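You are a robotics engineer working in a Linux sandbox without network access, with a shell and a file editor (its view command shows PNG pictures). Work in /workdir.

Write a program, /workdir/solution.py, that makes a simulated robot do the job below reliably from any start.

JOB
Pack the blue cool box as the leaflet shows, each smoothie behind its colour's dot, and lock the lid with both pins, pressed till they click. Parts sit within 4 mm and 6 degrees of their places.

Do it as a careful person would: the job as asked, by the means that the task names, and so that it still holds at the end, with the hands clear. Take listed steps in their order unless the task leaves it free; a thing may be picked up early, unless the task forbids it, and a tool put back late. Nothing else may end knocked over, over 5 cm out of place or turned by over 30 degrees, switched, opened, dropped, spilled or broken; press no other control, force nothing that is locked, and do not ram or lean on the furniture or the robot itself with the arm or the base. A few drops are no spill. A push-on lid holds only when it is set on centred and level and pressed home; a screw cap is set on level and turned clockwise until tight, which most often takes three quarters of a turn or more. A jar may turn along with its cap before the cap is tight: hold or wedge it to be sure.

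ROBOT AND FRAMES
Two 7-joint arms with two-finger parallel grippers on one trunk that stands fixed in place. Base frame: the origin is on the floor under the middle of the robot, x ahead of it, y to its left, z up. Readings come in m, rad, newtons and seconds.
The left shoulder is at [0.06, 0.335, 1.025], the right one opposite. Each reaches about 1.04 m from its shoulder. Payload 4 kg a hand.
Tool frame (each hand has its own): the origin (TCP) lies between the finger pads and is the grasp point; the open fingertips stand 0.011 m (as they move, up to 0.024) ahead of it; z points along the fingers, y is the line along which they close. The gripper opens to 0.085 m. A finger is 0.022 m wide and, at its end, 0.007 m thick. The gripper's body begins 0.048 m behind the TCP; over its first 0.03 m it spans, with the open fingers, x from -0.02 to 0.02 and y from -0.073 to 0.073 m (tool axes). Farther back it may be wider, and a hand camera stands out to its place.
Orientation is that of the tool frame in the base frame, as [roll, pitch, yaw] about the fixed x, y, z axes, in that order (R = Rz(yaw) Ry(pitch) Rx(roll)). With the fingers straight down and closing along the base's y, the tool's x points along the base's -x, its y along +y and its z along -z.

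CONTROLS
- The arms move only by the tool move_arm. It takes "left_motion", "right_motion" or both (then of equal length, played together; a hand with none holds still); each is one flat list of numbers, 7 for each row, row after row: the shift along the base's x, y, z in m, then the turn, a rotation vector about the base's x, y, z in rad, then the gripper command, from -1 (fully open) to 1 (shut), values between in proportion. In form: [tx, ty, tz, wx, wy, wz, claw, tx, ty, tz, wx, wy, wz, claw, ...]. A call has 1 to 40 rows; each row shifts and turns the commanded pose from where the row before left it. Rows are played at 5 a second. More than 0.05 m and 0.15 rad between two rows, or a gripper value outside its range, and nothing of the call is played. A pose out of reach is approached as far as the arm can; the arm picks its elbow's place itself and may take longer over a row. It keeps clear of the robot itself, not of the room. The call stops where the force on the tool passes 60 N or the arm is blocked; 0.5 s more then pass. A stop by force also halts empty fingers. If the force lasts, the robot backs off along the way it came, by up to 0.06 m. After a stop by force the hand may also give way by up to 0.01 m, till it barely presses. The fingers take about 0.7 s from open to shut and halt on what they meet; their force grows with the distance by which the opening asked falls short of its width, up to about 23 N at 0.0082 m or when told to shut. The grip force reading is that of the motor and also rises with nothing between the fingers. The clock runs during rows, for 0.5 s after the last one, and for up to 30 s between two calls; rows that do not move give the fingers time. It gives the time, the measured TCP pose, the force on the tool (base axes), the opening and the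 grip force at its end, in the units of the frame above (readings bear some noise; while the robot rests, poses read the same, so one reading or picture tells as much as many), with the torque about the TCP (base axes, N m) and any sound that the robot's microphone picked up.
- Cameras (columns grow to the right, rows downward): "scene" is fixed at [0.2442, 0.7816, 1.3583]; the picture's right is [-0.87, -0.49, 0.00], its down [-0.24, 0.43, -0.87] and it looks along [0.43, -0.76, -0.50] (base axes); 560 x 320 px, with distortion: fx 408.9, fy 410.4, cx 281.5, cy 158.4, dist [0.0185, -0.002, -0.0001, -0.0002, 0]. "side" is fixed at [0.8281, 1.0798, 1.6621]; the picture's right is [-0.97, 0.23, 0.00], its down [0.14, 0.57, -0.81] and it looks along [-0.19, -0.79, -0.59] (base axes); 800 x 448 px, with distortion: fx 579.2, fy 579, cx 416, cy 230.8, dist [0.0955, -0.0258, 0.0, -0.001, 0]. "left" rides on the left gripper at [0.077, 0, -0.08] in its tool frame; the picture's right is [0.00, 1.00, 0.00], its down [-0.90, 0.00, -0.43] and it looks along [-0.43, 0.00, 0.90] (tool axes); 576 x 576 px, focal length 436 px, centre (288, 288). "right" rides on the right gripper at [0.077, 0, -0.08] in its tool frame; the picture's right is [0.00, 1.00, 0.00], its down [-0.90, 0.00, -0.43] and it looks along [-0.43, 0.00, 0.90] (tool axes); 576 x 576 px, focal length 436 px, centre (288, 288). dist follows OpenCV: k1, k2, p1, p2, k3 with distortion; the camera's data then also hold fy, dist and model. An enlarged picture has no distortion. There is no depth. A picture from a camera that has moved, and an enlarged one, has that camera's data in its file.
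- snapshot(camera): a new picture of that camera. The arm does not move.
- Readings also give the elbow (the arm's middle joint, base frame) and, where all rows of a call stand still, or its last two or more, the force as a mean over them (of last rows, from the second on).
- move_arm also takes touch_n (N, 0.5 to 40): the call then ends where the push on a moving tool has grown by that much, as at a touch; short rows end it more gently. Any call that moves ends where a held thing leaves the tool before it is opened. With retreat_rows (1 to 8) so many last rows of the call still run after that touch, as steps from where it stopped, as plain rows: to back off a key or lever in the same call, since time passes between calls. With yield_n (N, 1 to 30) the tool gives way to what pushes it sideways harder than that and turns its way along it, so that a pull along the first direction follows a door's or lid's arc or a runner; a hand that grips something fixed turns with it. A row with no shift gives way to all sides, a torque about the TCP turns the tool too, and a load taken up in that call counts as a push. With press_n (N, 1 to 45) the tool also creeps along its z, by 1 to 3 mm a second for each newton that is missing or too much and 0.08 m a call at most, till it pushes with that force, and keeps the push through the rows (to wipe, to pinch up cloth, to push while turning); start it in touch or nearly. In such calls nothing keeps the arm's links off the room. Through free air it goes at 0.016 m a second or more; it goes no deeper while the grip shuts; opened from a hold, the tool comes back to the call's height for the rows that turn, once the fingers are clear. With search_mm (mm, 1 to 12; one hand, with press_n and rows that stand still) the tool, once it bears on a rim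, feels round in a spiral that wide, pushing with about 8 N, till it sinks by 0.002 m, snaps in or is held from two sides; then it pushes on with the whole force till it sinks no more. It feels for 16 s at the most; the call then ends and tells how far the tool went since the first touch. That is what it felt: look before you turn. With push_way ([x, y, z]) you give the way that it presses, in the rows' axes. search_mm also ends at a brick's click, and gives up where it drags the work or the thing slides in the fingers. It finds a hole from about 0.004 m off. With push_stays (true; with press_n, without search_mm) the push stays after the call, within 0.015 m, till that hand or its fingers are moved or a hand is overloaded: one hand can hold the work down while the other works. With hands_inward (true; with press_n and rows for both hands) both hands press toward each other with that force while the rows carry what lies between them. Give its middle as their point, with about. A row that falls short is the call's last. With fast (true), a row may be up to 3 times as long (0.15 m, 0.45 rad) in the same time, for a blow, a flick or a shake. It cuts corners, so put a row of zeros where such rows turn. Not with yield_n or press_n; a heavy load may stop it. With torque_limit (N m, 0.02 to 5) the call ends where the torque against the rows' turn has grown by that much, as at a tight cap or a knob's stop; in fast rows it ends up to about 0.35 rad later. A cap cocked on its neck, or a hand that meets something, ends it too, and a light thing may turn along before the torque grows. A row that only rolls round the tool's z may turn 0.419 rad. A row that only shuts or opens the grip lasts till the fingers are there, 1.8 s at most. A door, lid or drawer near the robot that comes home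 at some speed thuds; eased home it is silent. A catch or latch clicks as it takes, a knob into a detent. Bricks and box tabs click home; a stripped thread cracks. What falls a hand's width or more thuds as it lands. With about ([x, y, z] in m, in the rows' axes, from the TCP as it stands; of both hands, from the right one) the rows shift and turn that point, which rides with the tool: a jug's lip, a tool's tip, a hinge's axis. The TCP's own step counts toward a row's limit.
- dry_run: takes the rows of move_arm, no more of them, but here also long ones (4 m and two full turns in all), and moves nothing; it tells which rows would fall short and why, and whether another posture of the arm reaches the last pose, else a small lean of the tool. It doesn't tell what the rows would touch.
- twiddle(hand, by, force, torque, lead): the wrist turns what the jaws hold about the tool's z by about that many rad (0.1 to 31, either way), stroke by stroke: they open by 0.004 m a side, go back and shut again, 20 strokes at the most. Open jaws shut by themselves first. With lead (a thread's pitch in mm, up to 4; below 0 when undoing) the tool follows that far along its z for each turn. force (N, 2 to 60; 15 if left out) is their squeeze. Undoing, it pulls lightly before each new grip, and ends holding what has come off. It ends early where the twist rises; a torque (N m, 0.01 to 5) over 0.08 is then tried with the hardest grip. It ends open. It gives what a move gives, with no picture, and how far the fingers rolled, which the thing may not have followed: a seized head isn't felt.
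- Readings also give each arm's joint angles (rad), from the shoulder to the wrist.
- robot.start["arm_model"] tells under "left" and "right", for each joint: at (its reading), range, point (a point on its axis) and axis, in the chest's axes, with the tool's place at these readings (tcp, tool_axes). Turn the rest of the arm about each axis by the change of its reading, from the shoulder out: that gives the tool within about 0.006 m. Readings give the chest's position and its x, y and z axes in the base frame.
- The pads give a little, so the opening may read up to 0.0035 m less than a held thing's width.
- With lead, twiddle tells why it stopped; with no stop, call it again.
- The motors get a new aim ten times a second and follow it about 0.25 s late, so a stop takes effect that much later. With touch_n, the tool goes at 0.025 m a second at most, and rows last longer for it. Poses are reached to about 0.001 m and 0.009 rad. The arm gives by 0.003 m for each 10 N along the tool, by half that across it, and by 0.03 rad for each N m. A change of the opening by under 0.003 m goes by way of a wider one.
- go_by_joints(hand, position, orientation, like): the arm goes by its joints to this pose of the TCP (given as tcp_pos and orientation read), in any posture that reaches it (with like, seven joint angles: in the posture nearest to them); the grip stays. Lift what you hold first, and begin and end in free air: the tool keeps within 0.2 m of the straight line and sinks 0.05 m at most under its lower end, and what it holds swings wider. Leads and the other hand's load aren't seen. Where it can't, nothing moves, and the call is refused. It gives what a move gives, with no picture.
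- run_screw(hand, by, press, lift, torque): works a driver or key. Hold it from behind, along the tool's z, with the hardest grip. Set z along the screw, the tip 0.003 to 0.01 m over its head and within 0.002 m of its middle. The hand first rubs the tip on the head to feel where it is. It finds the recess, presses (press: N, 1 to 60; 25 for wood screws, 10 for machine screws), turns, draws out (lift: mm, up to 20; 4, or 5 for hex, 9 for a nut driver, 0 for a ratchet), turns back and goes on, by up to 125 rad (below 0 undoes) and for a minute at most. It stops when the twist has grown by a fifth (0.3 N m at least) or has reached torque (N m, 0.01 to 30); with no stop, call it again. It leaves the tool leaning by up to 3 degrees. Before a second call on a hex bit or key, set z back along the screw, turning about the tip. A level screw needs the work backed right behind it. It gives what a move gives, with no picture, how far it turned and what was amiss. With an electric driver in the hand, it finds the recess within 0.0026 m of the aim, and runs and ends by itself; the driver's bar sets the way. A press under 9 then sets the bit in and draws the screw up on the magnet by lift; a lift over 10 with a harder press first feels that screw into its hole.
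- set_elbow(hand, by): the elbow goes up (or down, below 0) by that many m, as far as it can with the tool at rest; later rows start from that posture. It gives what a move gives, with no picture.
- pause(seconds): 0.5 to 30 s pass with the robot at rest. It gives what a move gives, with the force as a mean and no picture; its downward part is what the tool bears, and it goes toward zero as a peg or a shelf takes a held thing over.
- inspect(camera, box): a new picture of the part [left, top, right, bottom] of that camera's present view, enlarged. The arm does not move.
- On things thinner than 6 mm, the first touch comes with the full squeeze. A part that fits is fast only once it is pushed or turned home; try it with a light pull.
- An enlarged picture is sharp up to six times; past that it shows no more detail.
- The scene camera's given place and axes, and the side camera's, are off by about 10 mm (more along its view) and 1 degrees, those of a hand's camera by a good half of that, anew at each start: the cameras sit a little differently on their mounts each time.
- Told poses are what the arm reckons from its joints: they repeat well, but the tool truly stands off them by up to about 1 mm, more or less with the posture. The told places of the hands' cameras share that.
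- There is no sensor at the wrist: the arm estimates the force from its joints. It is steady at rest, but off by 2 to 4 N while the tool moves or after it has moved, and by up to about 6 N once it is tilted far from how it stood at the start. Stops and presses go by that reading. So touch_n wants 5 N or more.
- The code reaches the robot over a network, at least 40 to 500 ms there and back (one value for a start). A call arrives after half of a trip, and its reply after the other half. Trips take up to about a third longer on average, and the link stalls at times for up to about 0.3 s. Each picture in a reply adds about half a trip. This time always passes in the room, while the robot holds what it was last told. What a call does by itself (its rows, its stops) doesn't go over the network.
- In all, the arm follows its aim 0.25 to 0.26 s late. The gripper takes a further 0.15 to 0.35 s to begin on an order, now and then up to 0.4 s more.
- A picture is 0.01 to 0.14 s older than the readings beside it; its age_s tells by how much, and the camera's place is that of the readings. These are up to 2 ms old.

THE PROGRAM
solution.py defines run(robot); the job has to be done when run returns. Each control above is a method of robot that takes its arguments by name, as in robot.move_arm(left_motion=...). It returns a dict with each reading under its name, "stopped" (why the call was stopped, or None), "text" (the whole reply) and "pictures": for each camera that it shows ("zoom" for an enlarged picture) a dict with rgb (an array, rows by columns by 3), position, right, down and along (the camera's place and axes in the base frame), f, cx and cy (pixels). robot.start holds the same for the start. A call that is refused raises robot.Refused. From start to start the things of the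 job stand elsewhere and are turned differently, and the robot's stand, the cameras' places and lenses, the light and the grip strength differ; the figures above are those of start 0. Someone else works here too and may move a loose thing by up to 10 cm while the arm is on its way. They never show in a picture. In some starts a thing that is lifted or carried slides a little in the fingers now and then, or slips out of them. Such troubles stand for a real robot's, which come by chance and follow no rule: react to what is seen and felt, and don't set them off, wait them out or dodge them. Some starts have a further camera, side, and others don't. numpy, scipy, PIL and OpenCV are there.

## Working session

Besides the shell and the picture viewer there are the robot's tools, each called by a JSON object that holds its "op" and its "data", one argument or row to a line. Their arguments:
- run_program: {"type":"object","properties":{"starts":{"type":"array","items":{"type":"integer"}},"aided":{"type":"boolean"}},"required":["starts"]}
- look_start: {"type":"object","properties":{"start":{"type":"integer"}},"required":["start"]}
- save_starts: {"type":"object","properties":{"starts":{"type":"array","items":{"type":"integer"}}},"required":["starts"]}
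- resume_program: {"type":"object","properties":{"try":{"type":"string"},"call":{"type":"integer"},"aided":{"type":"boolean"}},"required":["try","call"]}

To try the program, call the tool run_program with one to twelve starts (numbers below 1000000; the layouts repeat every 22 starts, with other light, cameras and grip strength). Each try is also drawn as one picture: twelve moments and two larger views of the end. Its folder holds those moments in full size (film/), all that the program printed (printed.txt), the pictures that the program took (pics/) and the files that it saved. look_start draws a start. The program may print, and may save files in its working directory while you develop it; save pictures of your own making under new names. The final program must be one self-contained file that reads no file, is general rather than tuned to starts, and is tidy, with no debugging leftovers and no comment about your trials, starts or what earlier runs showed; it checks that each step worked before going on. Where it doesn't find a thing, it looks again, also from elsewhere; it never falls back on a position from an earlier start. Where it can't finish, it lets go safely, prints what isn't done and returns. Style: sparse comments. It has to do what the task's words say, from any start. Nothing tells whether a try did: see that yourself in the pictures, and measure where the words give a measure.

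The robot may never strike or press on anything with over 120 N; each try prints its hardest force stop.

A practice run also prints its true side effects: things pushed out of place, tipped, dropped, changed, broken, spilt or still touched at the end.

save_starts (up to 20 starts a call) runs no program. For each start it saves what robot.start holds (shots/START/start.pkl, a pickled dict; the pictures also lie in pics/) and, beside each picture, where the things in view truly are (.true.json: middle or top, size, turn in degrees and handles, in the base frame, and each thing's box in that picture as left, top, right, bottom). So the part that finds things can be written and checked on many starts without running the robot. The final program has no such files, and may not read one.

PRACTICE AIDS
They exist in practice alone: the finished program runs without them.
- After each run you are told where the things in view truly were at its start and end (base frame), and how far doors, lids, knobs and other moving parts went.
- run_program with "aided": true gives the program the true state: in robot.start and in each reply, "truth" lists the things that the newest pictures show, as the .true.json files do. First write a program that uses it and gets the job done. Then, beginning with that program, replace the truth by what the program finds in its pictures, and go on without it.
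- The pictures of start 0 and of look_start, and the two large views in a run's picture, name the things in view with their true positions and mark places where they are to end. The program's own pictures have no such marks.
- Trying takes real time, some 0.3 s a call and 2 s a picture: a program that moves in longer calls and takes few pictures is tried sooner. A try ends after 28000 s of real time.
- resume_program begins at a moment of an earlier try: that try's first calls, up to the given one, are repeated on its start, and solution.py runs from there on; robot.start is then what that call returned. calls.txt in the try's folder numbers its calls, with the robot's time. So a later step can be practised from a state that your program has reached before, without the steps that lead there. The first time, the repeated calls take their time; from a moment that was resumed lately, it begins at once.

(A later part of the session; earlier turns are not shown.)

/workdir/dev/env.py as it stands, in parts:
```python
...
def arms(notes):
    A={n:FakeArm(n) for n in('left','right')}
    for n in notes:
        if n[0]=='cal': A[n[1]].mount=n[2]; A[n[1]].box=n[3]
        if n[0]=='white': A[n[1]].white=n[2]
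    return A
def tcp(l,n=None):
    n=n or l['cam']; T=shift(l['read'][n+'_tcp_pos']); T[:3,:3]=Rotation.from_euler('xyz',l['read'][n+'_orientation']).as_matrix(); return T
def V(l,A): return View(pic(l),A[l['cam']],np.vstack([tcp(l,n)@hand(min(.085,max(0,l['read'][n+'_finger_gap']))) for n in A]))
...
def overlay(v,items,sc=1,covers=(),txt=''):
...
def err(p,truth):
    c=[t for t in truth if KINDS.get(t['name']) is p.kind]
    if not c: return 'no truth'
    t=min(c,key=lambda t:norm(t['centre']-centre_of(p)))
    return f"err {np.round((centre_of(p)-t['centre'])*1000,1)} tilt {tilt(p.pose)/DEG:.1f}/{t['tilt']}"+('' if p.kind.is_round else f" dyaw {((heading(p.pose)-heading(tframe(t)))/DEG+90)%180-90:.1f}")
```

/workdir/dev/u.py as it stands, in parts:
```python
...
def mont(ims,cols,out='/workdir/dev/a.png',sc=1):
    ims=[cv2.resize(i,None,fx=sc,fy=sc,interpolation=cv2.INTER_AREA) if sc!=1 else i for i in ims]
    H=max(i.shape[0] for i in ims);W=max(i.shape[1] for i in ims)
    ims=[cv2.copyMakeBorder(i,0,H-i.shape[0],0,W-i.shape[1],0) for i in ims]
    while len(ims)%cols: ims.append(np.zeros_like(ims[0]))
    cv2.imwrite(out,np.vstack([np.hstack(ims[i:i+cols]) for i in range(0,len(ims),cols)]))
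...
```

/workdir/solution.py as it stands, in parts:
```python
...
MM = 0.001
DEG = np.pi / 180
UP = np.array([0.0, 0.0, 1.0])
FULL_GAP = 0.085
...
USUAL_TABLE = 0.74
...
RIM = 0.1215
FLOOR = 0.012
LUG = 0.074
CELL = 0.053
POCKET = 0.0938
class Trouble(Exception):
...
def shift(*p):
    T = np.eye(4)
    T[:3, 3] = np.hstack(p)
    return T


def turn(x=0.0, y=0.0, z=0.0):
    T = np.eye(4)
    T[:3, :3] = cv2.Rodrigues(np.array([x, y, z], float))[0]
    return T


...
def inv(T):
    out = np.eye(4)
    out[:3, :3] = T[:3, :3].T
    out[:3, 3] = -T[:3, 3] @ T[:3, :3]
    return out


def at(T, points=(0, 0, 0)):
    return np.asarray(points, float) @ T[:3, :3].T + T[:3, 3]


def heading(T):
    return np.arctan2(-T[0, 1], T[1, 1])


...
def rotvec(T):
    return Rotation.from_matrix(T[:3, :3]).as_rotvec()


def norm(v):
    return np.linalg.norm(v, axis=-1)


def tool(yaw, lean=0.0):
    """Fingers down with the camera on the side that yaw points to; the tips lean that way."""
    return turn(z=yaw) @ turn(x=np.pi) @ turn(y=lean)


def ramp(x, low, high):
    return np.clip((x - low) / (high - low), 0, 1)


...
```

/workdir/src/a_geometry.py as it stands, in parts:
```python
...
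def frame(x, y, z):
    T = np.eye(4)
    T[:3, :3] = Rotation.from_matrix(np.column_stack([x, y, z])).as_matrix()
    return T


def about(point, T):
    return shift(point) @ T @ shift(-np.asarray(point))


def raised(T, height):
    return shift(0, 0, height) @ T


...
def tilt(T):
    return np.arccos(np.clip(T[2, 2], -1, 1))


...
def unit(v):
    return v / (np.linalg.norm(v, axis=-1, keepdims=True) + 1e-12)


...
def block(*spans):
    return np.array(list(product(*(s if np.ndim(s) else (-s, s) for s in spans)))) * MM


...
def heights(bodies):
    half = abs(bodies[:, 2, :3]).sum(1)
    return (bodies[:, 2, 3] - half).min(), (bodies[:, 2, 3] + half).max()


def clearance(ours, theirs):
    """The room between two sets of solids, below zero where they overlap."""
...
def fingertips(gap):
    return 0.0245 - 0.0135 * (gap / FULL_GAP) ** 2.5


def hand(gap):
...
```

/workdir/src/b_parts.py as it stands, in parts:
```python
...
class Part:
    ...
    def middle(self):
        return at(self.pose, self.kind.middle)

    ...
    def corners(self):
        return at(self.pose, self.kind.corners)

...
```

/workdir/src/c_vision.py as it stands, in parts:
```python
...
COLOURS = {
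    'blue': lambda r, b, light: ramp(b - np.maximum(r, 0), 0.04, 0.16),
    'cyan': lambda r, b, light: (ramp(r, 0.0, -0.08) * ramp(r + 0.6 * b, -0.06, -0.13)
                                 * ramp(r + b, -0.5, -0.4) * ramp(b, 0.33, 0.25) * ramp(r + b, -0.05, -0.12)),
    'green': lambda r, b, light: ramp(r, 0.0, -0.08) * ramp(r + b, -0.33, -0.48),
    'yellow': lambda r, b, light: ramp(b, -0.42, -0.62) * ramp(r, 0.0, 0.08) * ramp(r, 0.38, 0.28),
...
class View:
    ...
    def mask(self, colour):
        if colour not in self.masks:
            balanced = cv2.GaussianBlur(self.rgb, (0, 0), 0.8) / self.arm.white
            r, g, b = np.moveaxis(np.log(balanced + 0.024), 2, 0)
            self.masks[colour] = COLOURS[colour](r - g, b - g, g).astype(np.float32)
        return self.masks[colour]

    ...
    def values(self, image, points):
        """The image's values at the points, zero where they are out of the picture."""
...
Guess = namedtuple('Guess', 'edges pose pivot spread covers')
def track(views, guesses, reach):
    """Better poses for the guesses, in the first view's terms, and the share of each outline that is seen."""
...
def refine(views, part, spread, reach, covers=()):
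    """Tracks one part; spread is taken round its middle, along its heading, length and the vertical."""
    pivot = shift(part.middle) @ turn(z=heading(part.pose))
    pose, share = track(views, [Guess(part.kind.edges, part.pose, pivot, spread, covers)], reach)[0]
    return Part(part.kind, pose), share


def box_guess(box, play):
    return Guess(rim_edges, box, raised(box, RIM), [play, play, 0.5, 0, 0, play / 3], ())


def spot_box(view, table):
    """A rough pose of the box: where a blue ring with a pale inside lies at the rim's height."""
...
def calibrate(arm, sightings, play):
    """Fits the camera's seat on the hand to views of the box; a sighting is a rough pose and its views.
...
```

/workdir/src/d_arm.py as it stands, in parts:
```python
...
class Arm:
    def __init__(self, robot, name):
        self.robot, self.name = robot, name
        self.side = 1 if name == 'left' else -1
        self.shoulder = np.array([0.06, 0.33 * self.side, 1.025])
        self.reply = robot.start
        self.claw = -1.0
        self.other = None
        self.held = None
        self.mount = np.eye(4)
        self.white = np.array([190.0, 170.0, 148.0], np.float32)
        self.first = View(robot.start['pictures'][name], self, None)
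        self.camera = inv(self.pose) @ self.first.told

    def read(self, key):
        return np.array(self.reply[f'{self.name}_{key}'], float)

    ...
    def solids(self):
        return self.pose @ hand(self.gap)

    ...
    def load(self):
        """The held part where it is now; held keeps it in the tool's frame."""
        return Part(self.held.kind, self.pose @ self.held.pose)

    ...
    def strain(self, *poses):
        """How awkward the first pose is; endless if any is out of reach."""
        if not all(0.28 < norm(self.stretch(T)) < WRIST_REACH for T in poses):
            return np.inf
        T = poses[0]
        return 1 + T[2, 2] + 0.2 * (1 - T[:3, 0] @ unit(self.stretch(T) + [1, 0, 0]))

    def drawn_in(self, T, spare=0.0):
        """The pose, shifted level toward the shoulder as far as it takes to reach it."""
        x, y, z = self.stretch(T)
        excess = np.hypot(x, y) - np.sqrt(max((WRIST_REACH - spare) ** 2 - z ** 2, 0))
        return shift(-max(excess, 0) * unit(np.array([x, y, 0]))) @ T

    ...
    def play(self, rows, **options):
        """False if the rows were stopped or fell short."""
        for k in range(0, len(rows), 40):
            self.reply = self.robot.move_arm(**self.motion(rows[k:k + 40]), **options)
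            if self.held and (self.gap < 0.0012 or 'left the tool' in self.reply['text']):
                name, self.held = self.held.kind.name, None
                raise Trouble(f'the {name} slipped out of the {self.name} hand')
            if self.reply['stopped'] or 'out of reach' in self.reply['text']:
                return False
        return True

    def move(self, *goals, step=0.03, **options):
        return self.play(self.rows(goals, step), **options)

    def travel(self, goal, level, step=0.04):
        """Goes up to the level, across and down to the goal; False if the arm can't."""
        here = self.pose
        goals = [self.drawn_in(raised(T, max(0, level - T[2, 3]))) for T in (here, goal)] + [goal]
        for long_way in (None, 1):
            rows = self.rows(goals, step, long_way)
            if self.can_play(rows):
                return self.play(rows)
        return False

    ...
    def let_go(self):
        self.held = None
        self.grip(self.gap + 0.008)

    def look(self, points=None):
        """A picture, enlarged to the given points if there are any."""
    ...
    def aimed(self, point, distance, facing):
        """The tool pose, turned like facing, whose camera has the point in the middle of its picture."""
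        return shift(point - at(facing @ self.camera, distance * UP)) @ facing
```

View /workdir/dev/a.png

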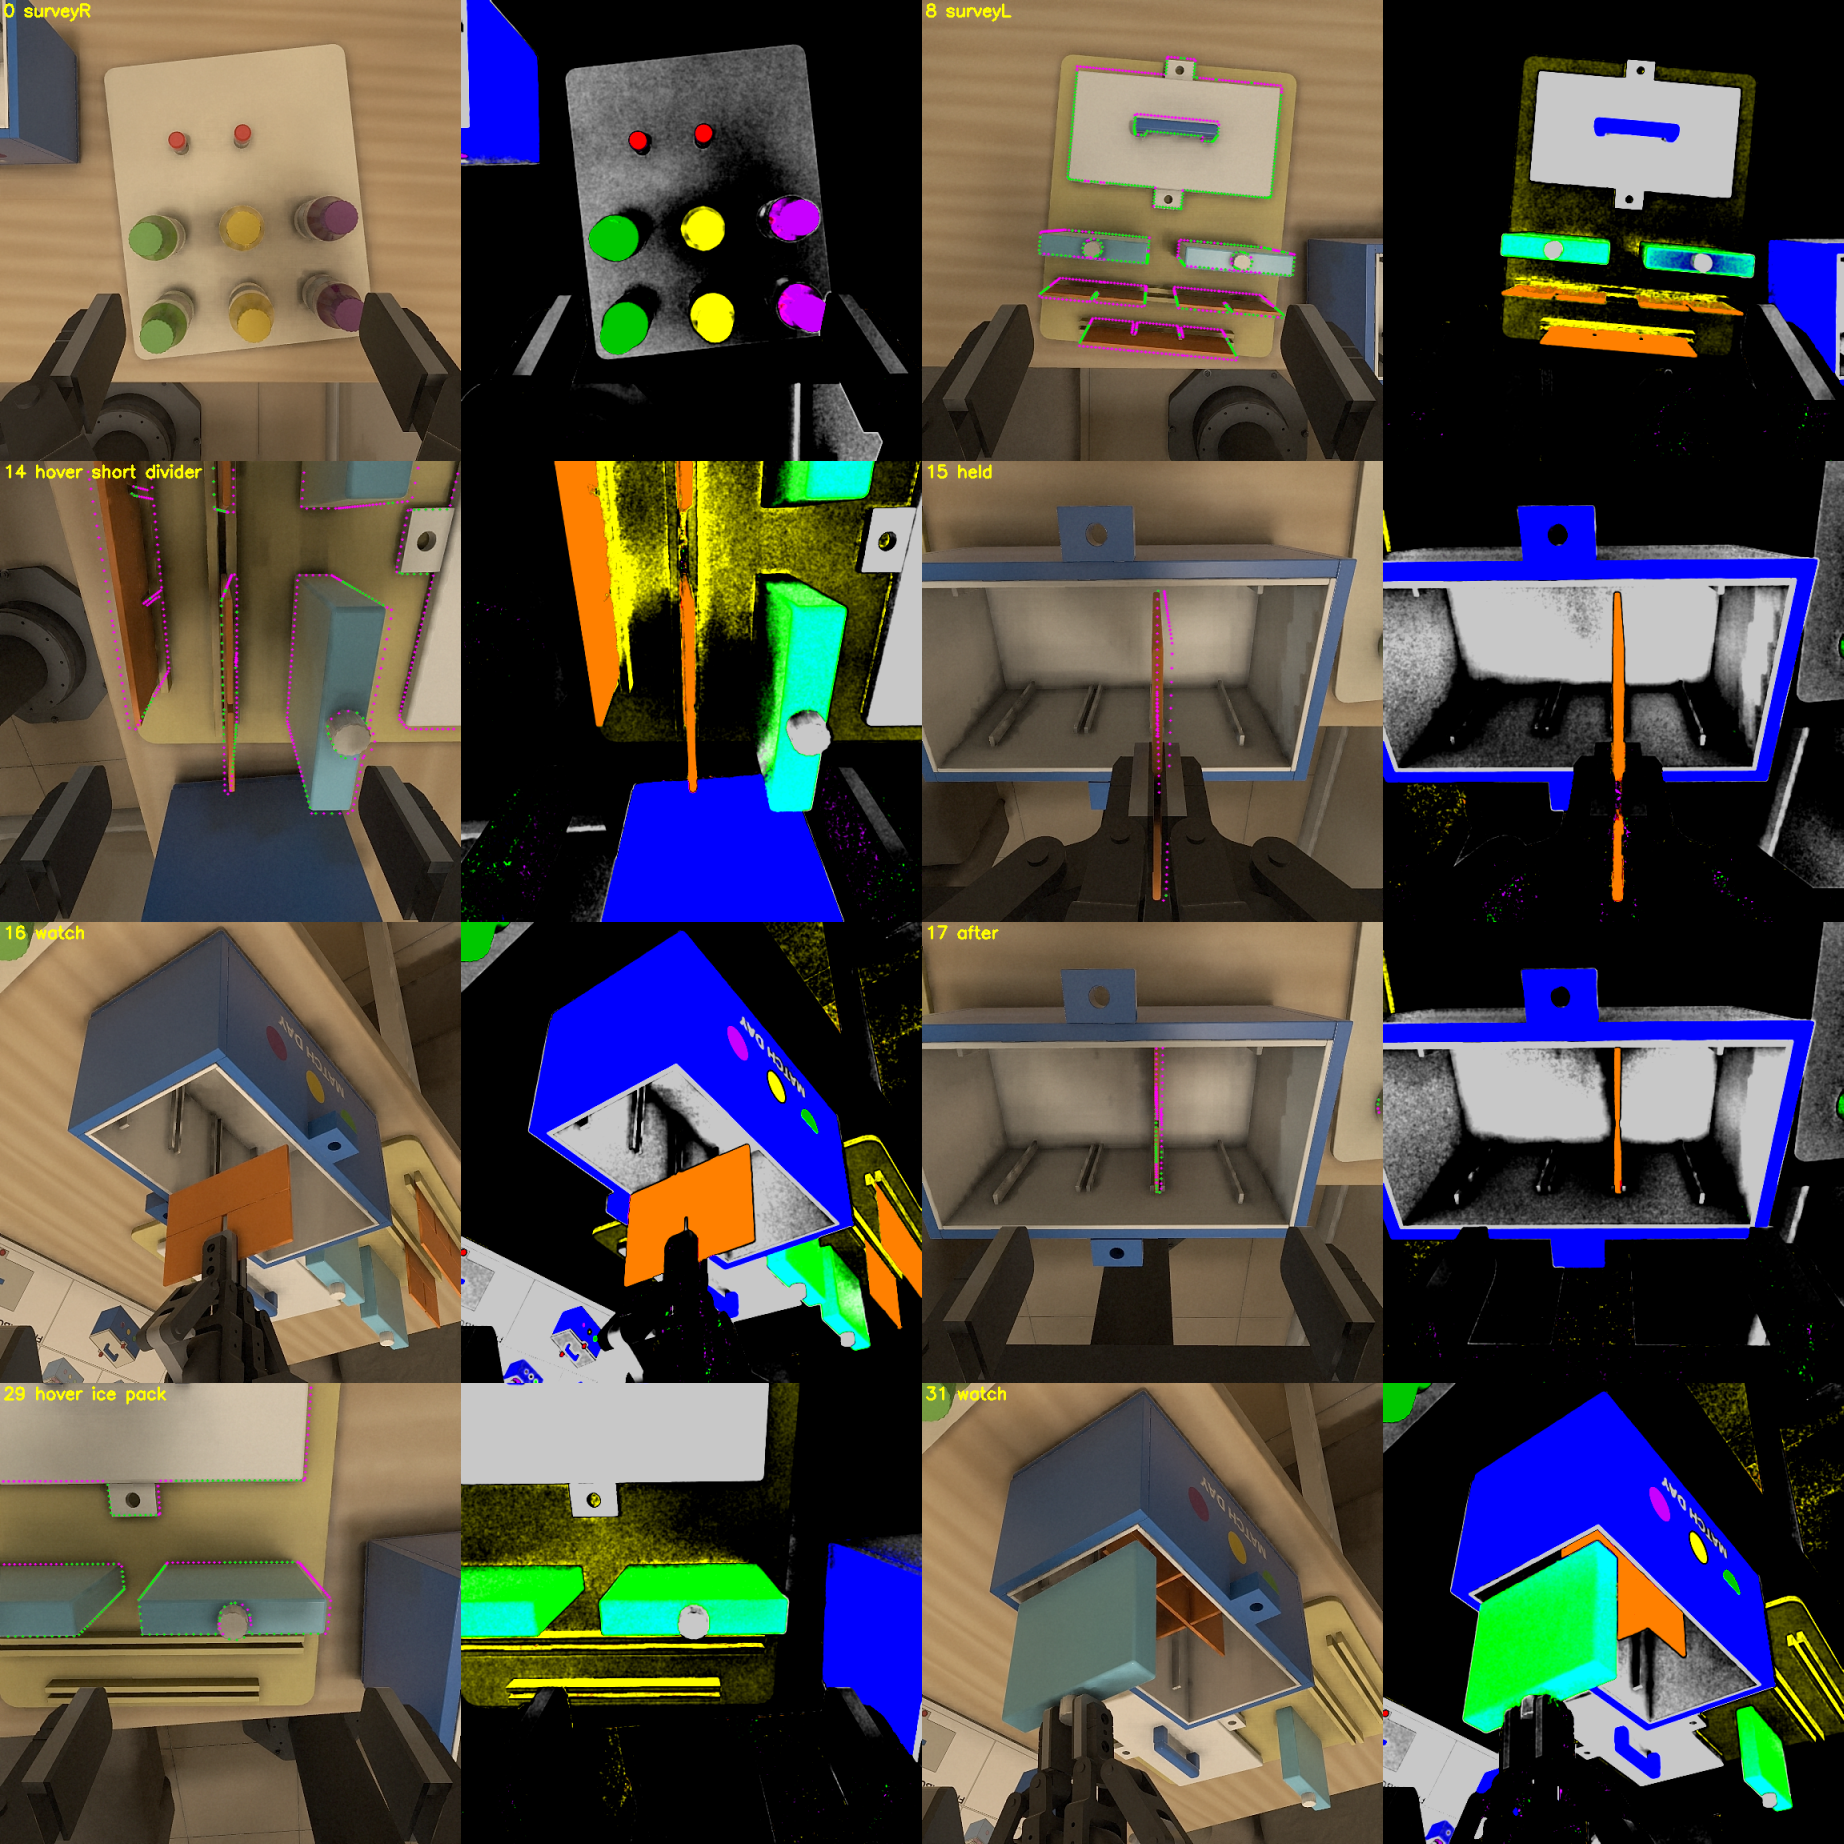

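```bash
cd /workdir && python3 - <<'E'
import re
p='src/c_vision.py'; s=open(p).read()
a=s.index("    'blue': lambda"); b=s.index("    'green': lambda")
s=s[:a]+"""    'blue': lambda r, b, light: ramp(b - np.maximum(r, 0), 0.04, 0.16) * ramp(b + 0.65 * r, 0.0, 0.05),
    'cyan': lambda r, b, light: ramp(r, 0.0, -0.08) * ramp(b + 0.65 * r, 0.05, 0.0) * ramp(r + b, -0.5, -0.4),
"""+s[b:]
open(p,'w').write(s)
p='src/d_arm.py'; s=open(p).read()
s=s.replace("""        goals = [self.drawn_in(raised(T, max(0, level - T[2, 3]))) for T in (here, goal)] + [goal]
        for long_way in (None, 1):
""","""        goals = [raised(here, 0.02)] if here[2, 3] < level - 0.02 else []
        goals += [self.drawn_in(raised(T, max(0, level - T[2, 3]))) for T in (here, goal)] + [goal]
        for long_way in (None, len(goals) - 2):
""")
s=s.replace("""        self.held = None
        self.mount""","""        self.held = None
        self.origin = None
        self.clicks = 0
        self.mount""")
s=s.replace("""            if self.held and""","""            self.clicks += any(sound in self.reply['text'] for sound in ('snap', 'click'))
            if self.held and""")
open(p,'w').write(s)
E
cat > src/e_job.py <<'E'


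# The job

WORKPLACE = (0.585, -0.02)
LOOKOUTS = [(0.67, 0.27), (0.67, -0.32), (0.64, -0.02), (0.84, -0.3), (0.72, 0.52), (0.82, 0.1)]
HOVER = 0.06
LID_PLACE = Part(LID, shift(0, 0, RIM - 0.004))
ENTRY = {LID: 0.004, PIN: 0.021}


def leaflet(smoothies):
    """The parts in their order and at their places in the box; smoothies are given from right to left."""
    across = turn(z=np.pi / 2)
    return [*(Part(SHORT, shift(0, s * CELL / 2, FLOOR) @ across) for s in (-1, 1)),
            Part(LONG, shift(0, 0, FLOOR)),
            *(Part(ICE, shift(0, s * POCKET, FLOOR) @ across) for s in (-1, 1)),
            *(Part(smoothies[k], shift(s * CELL / 2, (k - 1) * CELL, FLOOR)) for k in (2, 1, 0) for s in (-1, 1)),
            LID_PLACE,
            *(Part(PIN, shift(s * LUG, 0, 0.11)) for s in (-1, 1))]


def backed(T, distance):
    return T @ shift(0, 0, -distance)


class Job:
    def __init__(self, robot):
        self.left, self.right = self.arms = Arm(robot, 'left'), Arm(robot, 'right')
        self.left.other, self.right.other = self.right, self.left
        self.worker = self.left
        self.box = None
        self.todo = leaflet(SMOOTHIES)
        self.packed, self.loose, self.stands, self.missed = [], [], [], []
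        self.upset = False

    @property
    def table(self):
        return USUAL_TABLE if self.box is None else self.box[2, 3]

    @property
    def level(self):
        return self.table + 0.22

    def in_box(self, place):
        return Part(place.kind, self.box @ place.pose)

    def obstacles(self, but=None):
        parts = [self.in_box(place) for place in self.packed] + [part for part in self.loose if part is not but]
        return np.vstack([self.box @ BOX, *self.stands, *(part.solids for part in parts)])

    def go(self, arm, goal):
        if not arm.travel(goal, self.level):
            raise Trouble(f'the {arm.name} arm cannot get to where it is needed')

    def looks(self, arm, point, distance, facings):
        goals = (arm.drawn_in(arm.aimed(point, distance, facing)) for facing in facings)
        return [arm.look() for goal in goals if arm.travel(goal, self.level)]

    def looks_down(self, arm, point):
        return self.looks(arm, point, 0.38, [turn(x=a * DEG) @ tool(0, 27 + abs(a) / 3) for a in (0, -20, 20)])

    def post(self, arm):
        """Takes the arm aside, to where it watches the box."""
        goal = arm.aimed([*WORKPLACE, self.table + RIM + 0.02], 0.48, tool(125 * arm.side, -30))
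        if norm(at(goal) - at(arm.pose)) > 0.015:
            self.go(arm, goal)

    def employ(self, arm):
        self.post(arm.other)
        self.worker = arm
        return arm

    def watch(self, arm):
        return arm.look(at(self.box, block(80, 120, (50, 200))))

    # The box

    def reference(self, play):
        """What shows where the box is: its rim, or the lid once that is on."""
        guess = box_guess(self.box, play)
        return guess._replace(edges=LID.edges, pose=self.box @ LID_PLACE.pose) if LID_PLACE in self.packed else guess

    def follow_box(self, views, reach):
        guess = self.reference(reach / MM)
        pose, share = track(views, [guess], reach)[0]
        if share < 0.45:
            return False
        self.box = pose @ inv(guess.pose) @ self.box
        return True

    def first_sighting(self):
        arm = self.left
        for x, y in [(0.78, 0.0)] * 2 + LOOKOUTS:
            views = self.looks(arm, [x, y, self.table + RIM], 0.34, [tool(-20, 40)])
            box = spot_box(views[0], self.table) if views else None
            if box is not None:
                views += self.looks(arm, at(box, RIM * UP), 0.3, [tool(-20, 35) @ turn(z=a * DEG) for a in (-70, 70)])
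                self.box = calibrate(arm, [(box, views)], 20)
                if self.box is not None:
                    return self.box, views
        raise Trouble('the box was not found')

    def find_box(self, arm):
        if self.follow_box([arm.other.look()], 0.006):
            return
        for x, y in sorted(LOOKOUTS, key=lambda p: norm(p - at(self.box)[:2])):
            views = self.looks_down(arm, [x, y, self.table + RIM])
            if LID_PLACE in self.packed:
                lids = find_parts([LID], views, [x, y, self.table + RIM - 0.01], BOX[:0], False)
                poses = [lid.pose @ turn(z=np.pi * (lid.pose[0, 0] < 0)) @ inv(LID_PLACE.pose) for lid in lids]
            else:
                poses = [spot_box(view, self.table) for view in views]
            for pose in poses:
                if pose is not None:
                    self.box = shift(at(pose)[:2], self.table) @ turn(z=heading(pose))
                    if self.follow_box(views, 0.012):
                        return
        raise Trouble('the box was not found again')

    def fetch_box(self, arm):
        """Slides the box by its front lug to where both hands reach straight down into it."""
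        goal = shift(WORKPLACE, self.table)
        if norm(at(self.box) - at(goal)) < 0.012 and abs(heading(self.box)) < 5 * DEG:
            return True
        holds = [shift(-0.078, 0, 0.113) @ backed(tool(0, lean), 0.012) for lean in (25, 35, 45)]
        hold = min(holds, key=lambda G: arm.strain(self.box @ G, raised(self.box @ G, HOVER)))
        self.go(arm, raised(self.box @ hold, HOVER))
        if not self.follow_box([arm.look()], 0.012):
            return False
        arm.grip(0.06)
        arm.move(raised(self.box @ hold, 0.035))
        taken = arm.move(self.box @ hold, step=0.005, touch_n=10)
        if taken:
            arm.grip(0)
            taken = abs(arm.gap - 0.032) < 0.005 and arm.move(goal @ hold, step=0.015)
            arm.grip(0.06)
        arm.move(raised(arm.pose, 0.08))
        arm.grip(FULL_GAP)
        if taken:
            self.box = goal
        return taken

    def study_box(self, arm, facings, earlier, play):
        """Calibrates the arm's camera on the box at the workplace."""
        for _ in range(3):
            views = self.looks(arm, at(self.box, RIM * UP), 0.25, facings)
            self.post(arm)
            views.append(self.watch(arm))
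            box = calibrate(arm, earlier + [(self.box, views)], play)
            if box is not None:
                self.box = box
                return
            self.find_box(self.employ(self.left))
            self.fetch_box(self.left)
            self.employ(arm)
        raise Trouble(f'the pictures of the {arm.name} hand do not agree on the box')

    def read_dots(self):
        """The smoothies in the order of the dots, from right to left."""
        views = [self.watch(arm) for arm in self.arms]
        patch = np.stack(np.mgrid[0:1, -16:17, 40:90], -1).reshape(-1, 3) * MM
        for facing in (tool(0, 70), tool(0, -10), None):
            scores = np.zeros((3, 3))
            for view, k, j in product(views, range(3), range(3)):
                face = np.sign(at(inv(self.box), at(view.pose))[0])
                points = at(self.box, patch + [face * 0.0626, (k - 1) * CELL, 0])
                scores[k, j] = max(scores[k, j], view.values(view.mask(SMOOTHIES[j].colour), points).mean())
            if len(set(scores.argmax(1))) == 3 and scores.max(1).min() > 0.04:
                return [SMOOTHIES[j] for j in scores.argmax(1)]
            if facing is not None:
                views += self.looks(self.employ(self.left), at(self.box, 0.07 * UP), 0.28, [facing])
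        raise Trouble('the dots on the box could not be read')

    def set_up(self):
        for arm in (self.left, self.right):
            arm.move(shift([0.42, 0.33 * arm.side, 1.08] - at(arm.pose)) @ arm.pose, step=0.04)
        for _ in range(4):
            sighting = self.first_sighting()
            if self.fetch_box(self.left):
                break
        else:
            raise Trouble('the box could not be drawn near')
        self.study_box(self.left, [tool(0, 25), tool(-90, 10), tool(90)], [sighting], 20)
        self.study_box(self.right, [tool(10, 45), tool(90, 10), tool(-90)], [], 1)
        self.todo = leaflet(self.read_dots())

    # Finding and taking parts

    def survey(self, x, y, wanted):
        centre = [x, y, self.table]
        views = self.looks_down(self.employ(self.left if y > -0.1 else self.right), centre + 0.04 * UP)
        for fallen in (False, True):
            missing = [place.kind for place in self.todo]
            for part in self.loose:
                missing.remove(part.kind)
            if fallen and not self.upset and any(part.kind is wanted for part in self.loose):
                break
            for part in find_parts(dict.fromkeys(missing), views, centre, self.obstacles(), fallen):
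                if part.kind in missing:
                    missing.remove(part.kind)
                    self.loose.append(part)
                    if part.kind.stand is not None and not (fallen or self.upset):
                        self.stands.append(shift(at(part.pose)) @ turn(z=heading(part.pose)) @ part.kind.stand)

    def find(self, kind):
        """The loose parts of a kind; they are looked for on the side of the box first where they belong."""
        side = (0.6, -0.25 if kind.is_round else 0.2)
        for x, y in sorted(LOOKOUTS, key=lambda p: norm(np.subtract(p, side))) + [(None, None)]:
            parts = [part for part in self.loose if part.kind is kind]
            if parts:
                return parts
            if x is not None:
                self.survey(x, y, kind)
        raise Trouble(f'no {kind.name} was found')

    def seating(self, arm, hold, width, place):
        """The turn of the place in which the arm can put in a part that it holds so, or None."""
        obstacles = self.obstacles()
        options = []
        for R in place.kind.turns:
            T = self.box @ place.pose @ R @ hold
            cost = arm.strain(T, raised(T, ENTRY.get(place.kind, RIM - FLOOR)))
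            if cost < np.inf and T[2, 2] < -0.75:
                room = clearance(T @ hand(width + 0.008), obstacles)
                if room > -0.002:
                    options.append((cost - 200 * min(room, 0.001), place.pose @ R))
        return min(options, key=lambda option: option[0])[1] if options else None

    def grip_cost(self, arm, part, grip, place, obstacles):
        T = part.pose @ grip.pose
        cost = grip.cost + arm.strain(T, backed(T, HOVER), raised(T, 0.02))
        room = clearance(T @ hand(grip.opening), obstacles) if cost < np.inf else -1
        if room < -0.002:
            return np.inf
        cost += 0.7 * sum(np.allclose(T, missed, atol=0.1) and norm(at(T) - at(missed)) < 0.01
                          for missed in self.missed)
        direct = grip.cost < 1 and self.seating(arm, grip.pose, grip.width, place) is not None
        return cost + 150 * max(0, 0.003 - room) + 1.5 * (not direct)

    def choose(self, place):
        """The best arm, part and grip; a slant is given where the part is only reached with the hand askew."""
        parts = self.find(place.kind)
        for slants in ((0,), (-10, 10), (-18, 18), (-26, 26), (-34, 34)):
            options = []
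            for part in parts:
                ground = raised(solids(block(2000, 2000, (-100, -1))), part.corners[:, 2].min())
                obstacles = np.vstack([self.obstacles(part), ground])
                for arm, grip, slant in product(self.arms, part.kind.grips, slants):
                    grip = grip._replace(pose=grip.pose @ about(0.016 * UP, turn(x=slant * DEG)))
                    if (part.pose @ grip.pose)[2, 2] < -0.35:
                        far = norm(part.middle - arm.shoulder) + norm(part.middle - at(self.box))
                        options.append((self.grip_cost(arm, part, grip, place, obstacles) + far, arm, part, grip))
            cost, *best = min(options, key=lambda option: option[0], default=[np.inf])
            if cost < np.inf:
                return *best, slants[0] != 0
        raise Trouble(f'no hand can get at the {place.kind.name}')

    def reach_for(self, arm, part, grip):
        """Looks at the part once more from close by, and brings the open fingers round it."""
        obstacles = self.obstacles(part)
        around = np.vstack([obstacles, arm.other.solids])
        hovers = [backed(part.pose @ grip.pose, HOVER + extra) for extra in (0, 0.03, 0.06, 0.09)]
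        hover = next((T for T in hovers if clearance(T @ hand(FULL_GAP), around) > 0.008), hovers[-1])
        self.go(arm, arm.drawn_in(hover))
        if arm.other.held:
            part, share = refine([arm.look(), arm.other.look()], part, [3, 3, 3, 1, 1, 1], 0.006)
        else:
            part, share = refine([arm.look()], part, [5, 5, 0, 0, 0, 3], 0.008, [obstacles])
        if share < 0.3:
            raise Trouble(f'the {part.kind.name} is not where it was')
        T = part.pose @ grip.pose
        arm.grip(grip.opening)
        arm.move(backed(T, 0.04), backed(T, 0.028), step=0.015)
        arm.move(T, step=0.005, touch_n=8)
        if norm(at(arm.pose) - at(T)) > 0.005:
            self.missed.append(T)
            arm.move(backed(arm.pose, 0.04))
            raise Trouble(f'the fingers met something at the {part.kind.name}')
        return part

    def take(self, arm, part, grip):
        part = self.reach_for(arm, part, grip)
        arm.grip(0)
        if not max(grip.width - 0.006, 0.0012) < arm.gap < grip.width + 0.004:
            self.missed.append(arm.pose)
            arm.grip(grip.opening)
            arm.move(backed(arm.pose, 0.04))
            raise Trouble(f'the fingers did not get the {part.kind.name}')
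        arm.held = Part(part.kind, inv(grip.pose))
        arm.origin = None if arm.other.held else arm.pose

    def draw_nearer(self, arm, part, grip):
        self.reach_for(arm, part, grip)
        upright = raised(shift(at(arm.pose)) @ tool(0), HOVER)
        pull = shift(at(arm.drawn_in(upright, 0.02)) - at(upright))
        arm.grip(grip.width + 0.007)
        arm.move(pull @ arm.pose, step=0.005, touch_n=20)
        arm.grip(grip.opening)
        arm.move(backed(arm.pose, HOVER))
        arm.grip(FULL_GAP)

    def pick(self, place):
        for _ in range(3):
            arm, part, grip, askew = self.choose(place)
            (self.draw_nearer if askew else self.take)(self.employ(arm), part, grip)
            self.loose.remove(part)
            if not askew:
                return
        raise Trouble(f'the {place.kind.name} stays out of reach')

    # Carrying parts and putting them in

    def carry(self, arm, goal):
        hanging = max(T[2, 3] - at(T, arm.held.corners)[:, 2].min() for T in (arm.pose, goal))
        if not arm.travel(goal, heights(self.obstacles())[1] + 0.014 + hanging, step=0.03):
            raise Trouble(f'the {arm.held.kind.name} could not be carried on')

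    def measure(self, arm, views, others=()):
        """Finds how the part lies in the hand now: it may have slid, or swung round between the pads."""
        pads = arm.pose @ shift(0, 0, fingertips(arm.gap) - 0.008)
        results = []
        for angle in sorted(range(-100, 101, 10), key=abs):
            pose = pads @ turn(y=angle * DEG) @ inv(pads) @ arm.load.pose
            guess = Guess(arm.held.kind.edges, pose, pads, [3, 0.7, 5, 0.3, 3, 0.3], [self.obstacles()])
            results.append(track(views, [guess, *others], 0.01))
            if results[-1][0][1] > 0.55:
                break
        (pose, share), *rest = max(results, key=lambda result: result[0][1] + 0.1 * (result is results[0]))
        if share < 0.25:
            raise Trouble(f'the {arm.held.kind.name} is not seen in the hand')
        arm.held = Part(arm.held.kind, inv(arm.pose) @ pose)
        return rest

    def hand_over(self, giver, place):
        """Gives the part to the other hand, which takes it in a better way."""
        taker, kind = giver.other, place.kind
        meeting = at(self.box, [0.15, 0, 0.26])
        self.carry(giver, giver.drawn_in(shift(meeting - giver.load.middle) @ giver.pose))
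        self.measure(giver, [giver.look(), taker.look(giver.load.middle + block(90, 90, 90))])
        if self.seating(giver, inv(giver.held.pose), giver.gap, place) is not None:
            return
        options = []
        for grip in kind.grips:
            pointing = (giver.held.pose @ grip.pose)[:3, 2]
            if abs(pointing[2]) < 0.8:
                y, z = unit(pointing - UP) * giver.side, -unit(pointing + UP)
                offer = shift(meeting) @ turn(y=-15 * DEG) @ inv(frame(np.cross(y, z), y, z))
                offer = offer @ shift(-giver.held.middle)
                part = Part(kind, offer @ giver.held.pose)
                cost = self.grip_cost(taker, part, grip, place, offer @ hand(giver.gap + 0.008))
                options.append((cost + giver.strain(offer), offer, grip))
        for cost, offer, grip in sorted(options, key=lambda option: option[0])[:6]:
            if cost < np.inf and giver.travel(offer, self.level, step=0.03):
                self.take(taker, giver.load, grip)
                giver.let_go()
                giver.move(backed(giver.pose, 0.09), step=0.02)
                giver.grip(FULL_GAP)
                self.employ(taker)
                return
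        raise Trouble(f'the {kind.name} cannot be handed over')

    def insert(self, arm, place, seat):
        def goal(height):
            return raised(self.box @ seat, height) @ inv(arm.held.pose)

        def left_to_go():
            return arm.pose[2, 3] - goal(0)[2, 3]

        entry = ENTRY.get(place.kind, RIM - FLOOR)
        self.carry(arm, goal(entry + 0.014))
        for attempt in range(4):
            reference = self.reference(3)
            (pose, share), = self.measure(arm, [arm.look(), self.watch(arm.other)], [reference])
            if share < 0.4:
                raise Trouble('the box is not where it was')
            self.box = pose @ inv(reference.pose) @ self.box
            arm.move(goal(entry + 0.008))
            arm.move(goal(entry + 0.003))
            arm.move(goal(-0.003), step=0.005, touch_n=6 + attempt)
            if left_to_go() > 0.004 and attempt:
                arm.play([np.zeros(6)] * 3, press_n=9, search_mm=3, push_way=[0, 0, -1])
                arm.move(raised(arm.pose, -left_to_go() - 0.003), step=0.005, touch_n=9)
            if left_to_go() < (0.011 if place.kind is PIN else 0.005):
                arm.let_go()
                arm.move(raised(arm.pose, self.level - arm.pose[2, 3]), step=0.02)
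                arm.grip(FULL_GAP)
                return
            arm.move(raised(arm.pose, entry + 0.01 - left_to_go()), step=0.015)
        raise Trouble(f'the {place.kind.name} does not go in')

    def bring(self, place):
        self.pick(place)
        for _ in range(4):
            arm = self.worker
            seat = self.seating(arm, inv(arm.held.pose), arm.gap, place)
            if seat is not None:
                return self.insert(arm, place, seat)
            self.hand_over(arm, place)
        raise Trouble(f'the {place.kind.name} cannot be held as it has to go in')

    def is_seated(self, place):
        arm, part = self.employ(self.worker), self.in_box(place)
        top = [*part.middle[:2], part.corners[:, 2].max()]
        views = self.looks(arm, top, 0.24, [turn(x=a * DEG) @ tool(0, 25 + a / 2) for a in (-14, 14)])
        seen, share = refine(views + [self.watch(arm.other)], part, [3, 3, 5, 1, 1, 1], 0.008, [self.obstacles()])
        off = at(inv(part.pose), seen.middle) - place.kind.middle
        high = 0.012 if place.kind is PIN else 0.003 if place.kind is LID else 0.004
        return share > 0.3 and norm(off[:2]) < 0.006 and off[2] < high and tilt(seen.pose) < 6 * DEG

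    def press(self, place):
        arm = self.worker
        head = self.box @ place.pose @ shift(0, 0, 0.036) @ backed(tool(0, 3), fingertips(0))
        arm.grip(0)
        self.go(arm, raised(head, 0.02))
        clicks = arm.clicks
        for force in (18, 26, 34):
            arm.move(raised(head, -0.014), step=0.002, touch_n=force)
            arm.move(raised(head, 0.012))
            if arm.clicks > clicks:
                break
        arm.move(raised(head, 0.07))
        arm.grip(FULL_GAP)
        return arm.clicks > clicks

    def clear_hands(self):
        """Sets down what is still held, where it came from if it can, and lifts the hands."""
        for arm in sorted(self.arms, key=lambda arm: arm.held is not None):
            if arm.held:
                try:
                    self.post(arm.other)
                    self.set_down(arm)
                except Trouble as trouble:
                    print(f'{trouble}.')
            if arm.pose[2, 3] < self.level:
                arm.move(arm.drawn_in(raised(arm.pose, self.level - arm.pose[2, 3])))
            if not arm.held:
                arm.grip(FULL_GAP)

    def set_down(self, arm):
        goal = arm.origin
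        if goal is None:
            foot = np.r_[arm.load.middle[:2], arm.load.corners[:, 2].min()]
            goal = arm.drawn_in(shift(at(self.box, [0.15, 0.1 * arm.side, 0]) - foot) @ arm.pose)
        self.carry(arm, raised(goal, 0.03))
        arm.move(raised(goal, -0.004), step=0.005, touch_n=6)
        arm.let_go()

    def pack(self, place):
        for _ in range(7):
            clicks = sum(arm.clicks for arm in self.arms)
            try:
                self.bring(place)
            except Trouble as trouble:
                print(f'{trouble}; looking again.')
                self.loose, self.upset = [], True
                self.clear_hands()
                self.find_box(self.employ(self.worker))
                self.fetch_box(self.worker)
            if self.is_seated(place):
                if place.kind is PIN and clicks == sum(arm.clicks for arm in self.arms) and not self.press(place):
                    raise Trouble('a pin is in its hole but did not click')
                return
            self.loose, self.upset = [], True
        raise Trouble(f'the {place.kind.name} could not be put in its place')

    def do(self):
        self.set_up()
        while self.todo:
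            self.pack(self.todo[0])
            self.packed.append(self.todo.pop(0))
        self.post(self.worker)


def run(robot):
    job = Job(robot)
    try:
        job.do()
        print('The cool box is packed and both pins have clicked.')
    except (Trouble, robot.Refused) as trouble:
        job.clear_hands()
        print(f'Stopped: {trouble}. Not done: {", ".join(place.kind.name for place in job.todo)}.')
E
cat > dev/wrap.py <<'E'

import pickle as _pk, traceback as _tb, time as _tm, sys as _sys
KINDS={'short divider':SHORT,'long divider':LONG,'ice pack':ICE,'cool box lid':LID,'locking pin':PIN,**{k.name+' bottle':k for k in SMOOTHIES}}
np.set_printoptions(suppress=True,linewidth=200)
NOTES=[]; _R=[None]; HOOK=globals().get('HOOK')
def _centre(p): return at(p.pose,(p.kind.corners.min(0)+p.kind.corners.max(0))/2-(.002*UP if p.kind is LID else 0))
def _err(p):
    s=f"{p.kind.name} {np.round(_centre(p),3)} tilt {tilt(p.pose)/DEG:.1f} yaw {heading(p.pose)/DEG:.1f}"
    c=[t for tr in _R[0].truths[::-1] for t in tr if KINDS.get(t['name']) is p.kind]
    if not c: return s
    t=min(c,key=lambda t:norm(t['centre']-_centre(p)))
    return s+f" | err {np.round((_centre(p)-t['centre'])*1000,1)} true tilt {t['tilt']} yaw {t['yaw']}"
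def _where():
    f=_sys._getframe(2); out=[]
    while f:
        if isinstance(f.f_locals.get('self'),Job) and f.f_code.co_name not in('do','pack','bring','pick','looks','go','employ','<listcomp>','looks_down','w'): out.append(f.f_code.co_name)
        f=f.f_back
    return '/'.join(out[::-1])
class _Log:
    def __init__(s, robot):
        s._r=robot; s.start=robot.start; s.Refused=robot.Refused; s.log=[]; s.n=0; s.last=robot.start; s.truths=[]; s.job=None
    def __getattr__(s,name):
        f=getattr(s._r,name)
        def call(**kw):
            tag=_where()
            r=HOOK(s,name,kw,tag) if HOOK else None
            r=r or f(**kw); s.n+=1
            if name in('snapshot','inspect'):
                s.truths=(s.truths+[r.get('truth') or []])[-3:]
                pic=list(r['pictures'].values())[0]
                s.log.append(dict(n=s.n,tag=tag,cam=kw['camera'],pic={k:v for k,v in pic.items() if k!='rgb'},read={k:v for k,v in s.last.items() if k not in('pictures','arm_model','truth','text')},truth=r.get('truth')))
                print(f'   #{s.n} pic{len(s.log)-1} {kw["camera"]} {tag}')
            elif name=='dry_run':
                if 'fall short' in r['text']: print(f'   #{s.n} DRY {tag}',r['text'][:300])
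            else:
                s.last=r
                h='left' if 'left_motion' in kw or kw.get('hand')=='left' else 'right'
                extra=[l[:170] for l in r['text'].split('\n') if not l.startswith(('left_','right_','chest','time')) and 'joints allow' not in l]
                print(f'   #{s.n} {h[0]} {tag} t',r['time'],r[h+'_tcp_pos'],r[h+'_orientation'],'F',r[h+'_wrist_force'],'gap',r[h+'_finger_gap'],{k:v for k,v in kw.items() if 'motion' not in k} or '',extra or '')
            return r
        return call
def _idx(views): return [v.idx for v in views]
def _patch(owner,name,after):
    f=owner[name] if isinstance(owner,dict) else getattr(owner,name)
    def w(*a,**k):
        r=f(*a,**k); after(r,*a,**k); return r
    owner.__setitem__(name,w) if isinstance(owner,dict) else setattr(owner,name,w)
def _a_look(r,arm,*a): r.idx=len(_R[0].log)-1
def _a_cal(r,arm,s,play):
    print('CAL',arm.name,np.round(at(arm.mount)*1000,1),np.round(rotvec(arm.mount)*1000,1),None if r is None else (np.round(at(r)*1000,1),round(heading(r)/DEG,2)),arm.white,[t['centre'] for tr in _R[0].truths for t in tr if t['name']=='blue cool box'][-1:])
    NOTES.append(('calin',arm.name,[(b,_idx(v)) for b,v in s],play))
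    if r is not None: NOTES.extend([('cal',arm.name,arm.mount,r),('white',arm.name,arm.white)])
_depth=[0]
def _a_track(r,views,guesses,reach):
    if _depth[0]: return
    tag=_where()
    NOTES.append(('track',tag,_idx(views),[(getattr(getattr(g.edges,'__self__',None),'name','box'),*g[1:]) for g in guesses],reach,r))
    for g,(pose,share) in zip(guesses,r):
        k=getattr(g.edges,'__self__',None); d=inv(g.pivot)@pose@inv(g.pose)@g.pivot
        print(' TRACK',tag,_idx(views),f'share {share:.2f} moved',np.round(at(d)*1000,1),np.round(rotvec(d)/DEG,1),_err(Part(k,pose)) if k else f'box {np.round(at(pose),4)}')
_fp=find_parts
def find_parts(kinds,views,centre,known,fallen):
    _depth[0]=1; t=_tm.process_time(); r=_fp(kinds,views,centre,known,fallen); _depth[0]=0
    NOTES.append(('find',[k.name for k in kinds],_idx(views),centre,known,fallen,[(p.kind.name,p.pose) for p in r]))
    print('FIND',_idx(views),'fallen' if fallen else 'upright',f'{_tm.process_time()-t:.1f}s')
    for p in r: print(' FOUND',_err(p))
    return r
_patch(Arm,'look',_a_look); _patch(globals(),'calibrate',_a_cal); _patch(globals(),'track',_a_track)
_patch(Job,'choose',lambda r,job,place:print('=====',r[0].name,_err(r[1]),'grip',np.round(at(r[2].pose)*1000),np.round(r[2].pose[:3,2],2),r[2][1:],r[3]))
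_patch(Job,'is_seated',lambda r,job,place:print('SEATED',place.kind.name,r))
_patch(Job,'__init__',lambda r,job,robot:setattr(robot,'job',job))
_lg=Arm.let_go
def _let_go(arm):
    j=_R[0].job
    if arm.held and j.todo: print(' RELEASE',np.round(at(inv(j.box),at(arm.load.pose))*1000-at(j.todo[0].pose)*1000,1))
    _lg(arm)
Arm.let_go=_let_go
_run=run
def run(robot):
    L=_R[0]=_Log(robot); t=_tm.process_time()
    try: _run(L)
    except Exception: print(_tb.format_exc())
    finally:
        _pk.dump((L.log,NOTES),open('log.pkl','wb')); print('CPU',_tm.process_time()-t); print(' '*2500+'end')
E
cat src/*.py dev/wrap.py > solution.py && python3 -c "
import ast;ast.parse(open('solution.py').read())" && cd dev && cat > t8.py <<'E'
from env import *
D=pickle.load(open('white.pkl','rb'))
for s in map(int,sys.argv[1:]):
  log,notes=load(f'007_start{s}'); A=arms(notes)
  for n in A: A[n].white=D[s][n]
  ims=[]
  for n in notes:
    if n[0]!='held': continue
    _,name,i,pose=n; k=KINDS[name]; l=log[i]; vs=[V(l,A),V(log[i+1],A)]; box=A[l['cam']].box
    pads=tcp(l)@shift(0,0,.016); t=time.time()
    ref=box_guess(box,3)
    if k is PIN: ref=ref._replace(edges=LID.edges,pose=box@LID_PLACE.pose)
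    (p,sh),(b,sb)=track(vs,[Guess(k.edges,pose,pads,[3,.7,5,.3,3,.3],[box@BOX]),ref],.01)
    d=inv(pads)@p@inv(pose)@pads
    print(s,i,name[:14],f'{sh:.2f} {sb:.2f}',np.round(at(d)*1000,1),np.round(rotvec(d)/DEG,1),'box',np.round((at(b)-at(ref.pose))*1000,1),err(Part(k,p),l['truth']),f'{time.time()-t:.1f}s')
    if i in(15,25,30,41,49,57,68,73): ims+=[overlay(v,[(p,k.edges),(b,ref.edges)],txt=name) for v in vs]
mont(ims,4,sc=.8)
E
python3 t8.py 2
```

```text
2 15 short divider 0.89 0.99 [ 0.4 -1.8  0.8] [0.2 1.  0. ] box [0.5 1.  0.5] err [ 0.   2.2 -0.5] tilt 1.2/0 dyaw 0.1 0.1s
2 20 short divider 0.93 0.97 [-0.6 -1.6  0.5] [ 0.1 -0.   0. ] box [-0.1  1.1  0.2] err [-0.8  1.9 -1. ] tilt 0.2/0 dyaw -0.4 0.1s
2 25 long divider 0.60 0.97 [ 1.4 -0.9  1.5] [0.1 0.4 0. ] box [-0.3  0.7  0.1] err [-1.2  1.6 -1.5] tilt 0.5/0 dyaw 0.2 0.1s
2 30 ice pack 0.86 0.56 [-2.9  0.1  1.7] [ 0.2 -0.  -0.4] box [0.2 0.9 0.5] err [-0.6  2.3 -2.3] tilt 0.3/0 dyaw -0.9 0.1s
2 35 ice pack 0.84 0.62 [-2.   0.1  2.7] [-0.3 -0.3 -0.2] box [-0.  0.  0.] err [-0.6  1.  -2.4] tilt 0.4/0 dyaw -0.6 0.1s
2 41 green smoothie 0.72 0.83 [-0.8  0.1 -0.4] [-0.1  0.3 -0. ] box [-0.4 -0.2 -0.2] err [-1.  -0.2  0.6] tilt 0.2/0 0.1s
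2 45 green smoothie 0.57 0.81 [-2.6  0.2  0. ] [-0.1  2.2 -0. ] box [ 0.  -0.1 -0.2] err [-1.7 -0.3  0.6] tilt 2.6/0 0.1s
2 49 yellow smoothi 0.44 0.82 [-1.6  0.2  0. ] [-0.1  1.5 -0. ] box [-0.1 -0.1 -0.2] err [ 0.5 -0.1 -0.7] tilt 1.3/0 0.1s
2 53 yellow smoothi 0.49 0.80 [-0.8  0.1  1.3] [-0.1  1.4 -0. ] box [-0.3 -0.3 -0.2] err [ 0.3 -0.  -1.4] tilt 1.4/0 0.1s
2 57 purple smoothi 0.44 0.83 [-1.8  0.   0.3] [-0.   0.1 -0. ] box [-0.2 -0.5 -0.2] err [-1.4  0.6 -0.2] tilt 0.1/0 0.1s
2 61 purple smoothi 0.39 0.81 [-1.4  0.1  2. ] [-0.1  0.3 -0. ] box [-0.2 -0.4 -0.2] err [-0.9  0.3 -1.3] tilt 0.2/1 0.1s
2 68 cool box lid 0.82 0.05 [-1.4 -0.6  3.2] [-0.2  0.1  0.3] box [ 0.2 -0.5  0.1] err [-0.4  2.1 -3.3] tilt 0.3/0 dyaw -0.1 0.1s
2 73 locking pin 0.76 0.54 [-0.6  0.  -1.8] [ 0.  -0.5  0. ] box [ 0.8 -2.4 -0.4] err [-1.3 -0.3  1.6] tilt 0.7/1 0.1s
2 79 locking pin 0.91 0.57 [ 0.4  0.1 -4. ] [-0.  -0.2 -0. ] box [ 2.4 -4.2 -0.8] err [ 0.1 -0.3  3.5] tilt 0.1/1 0.1s
```

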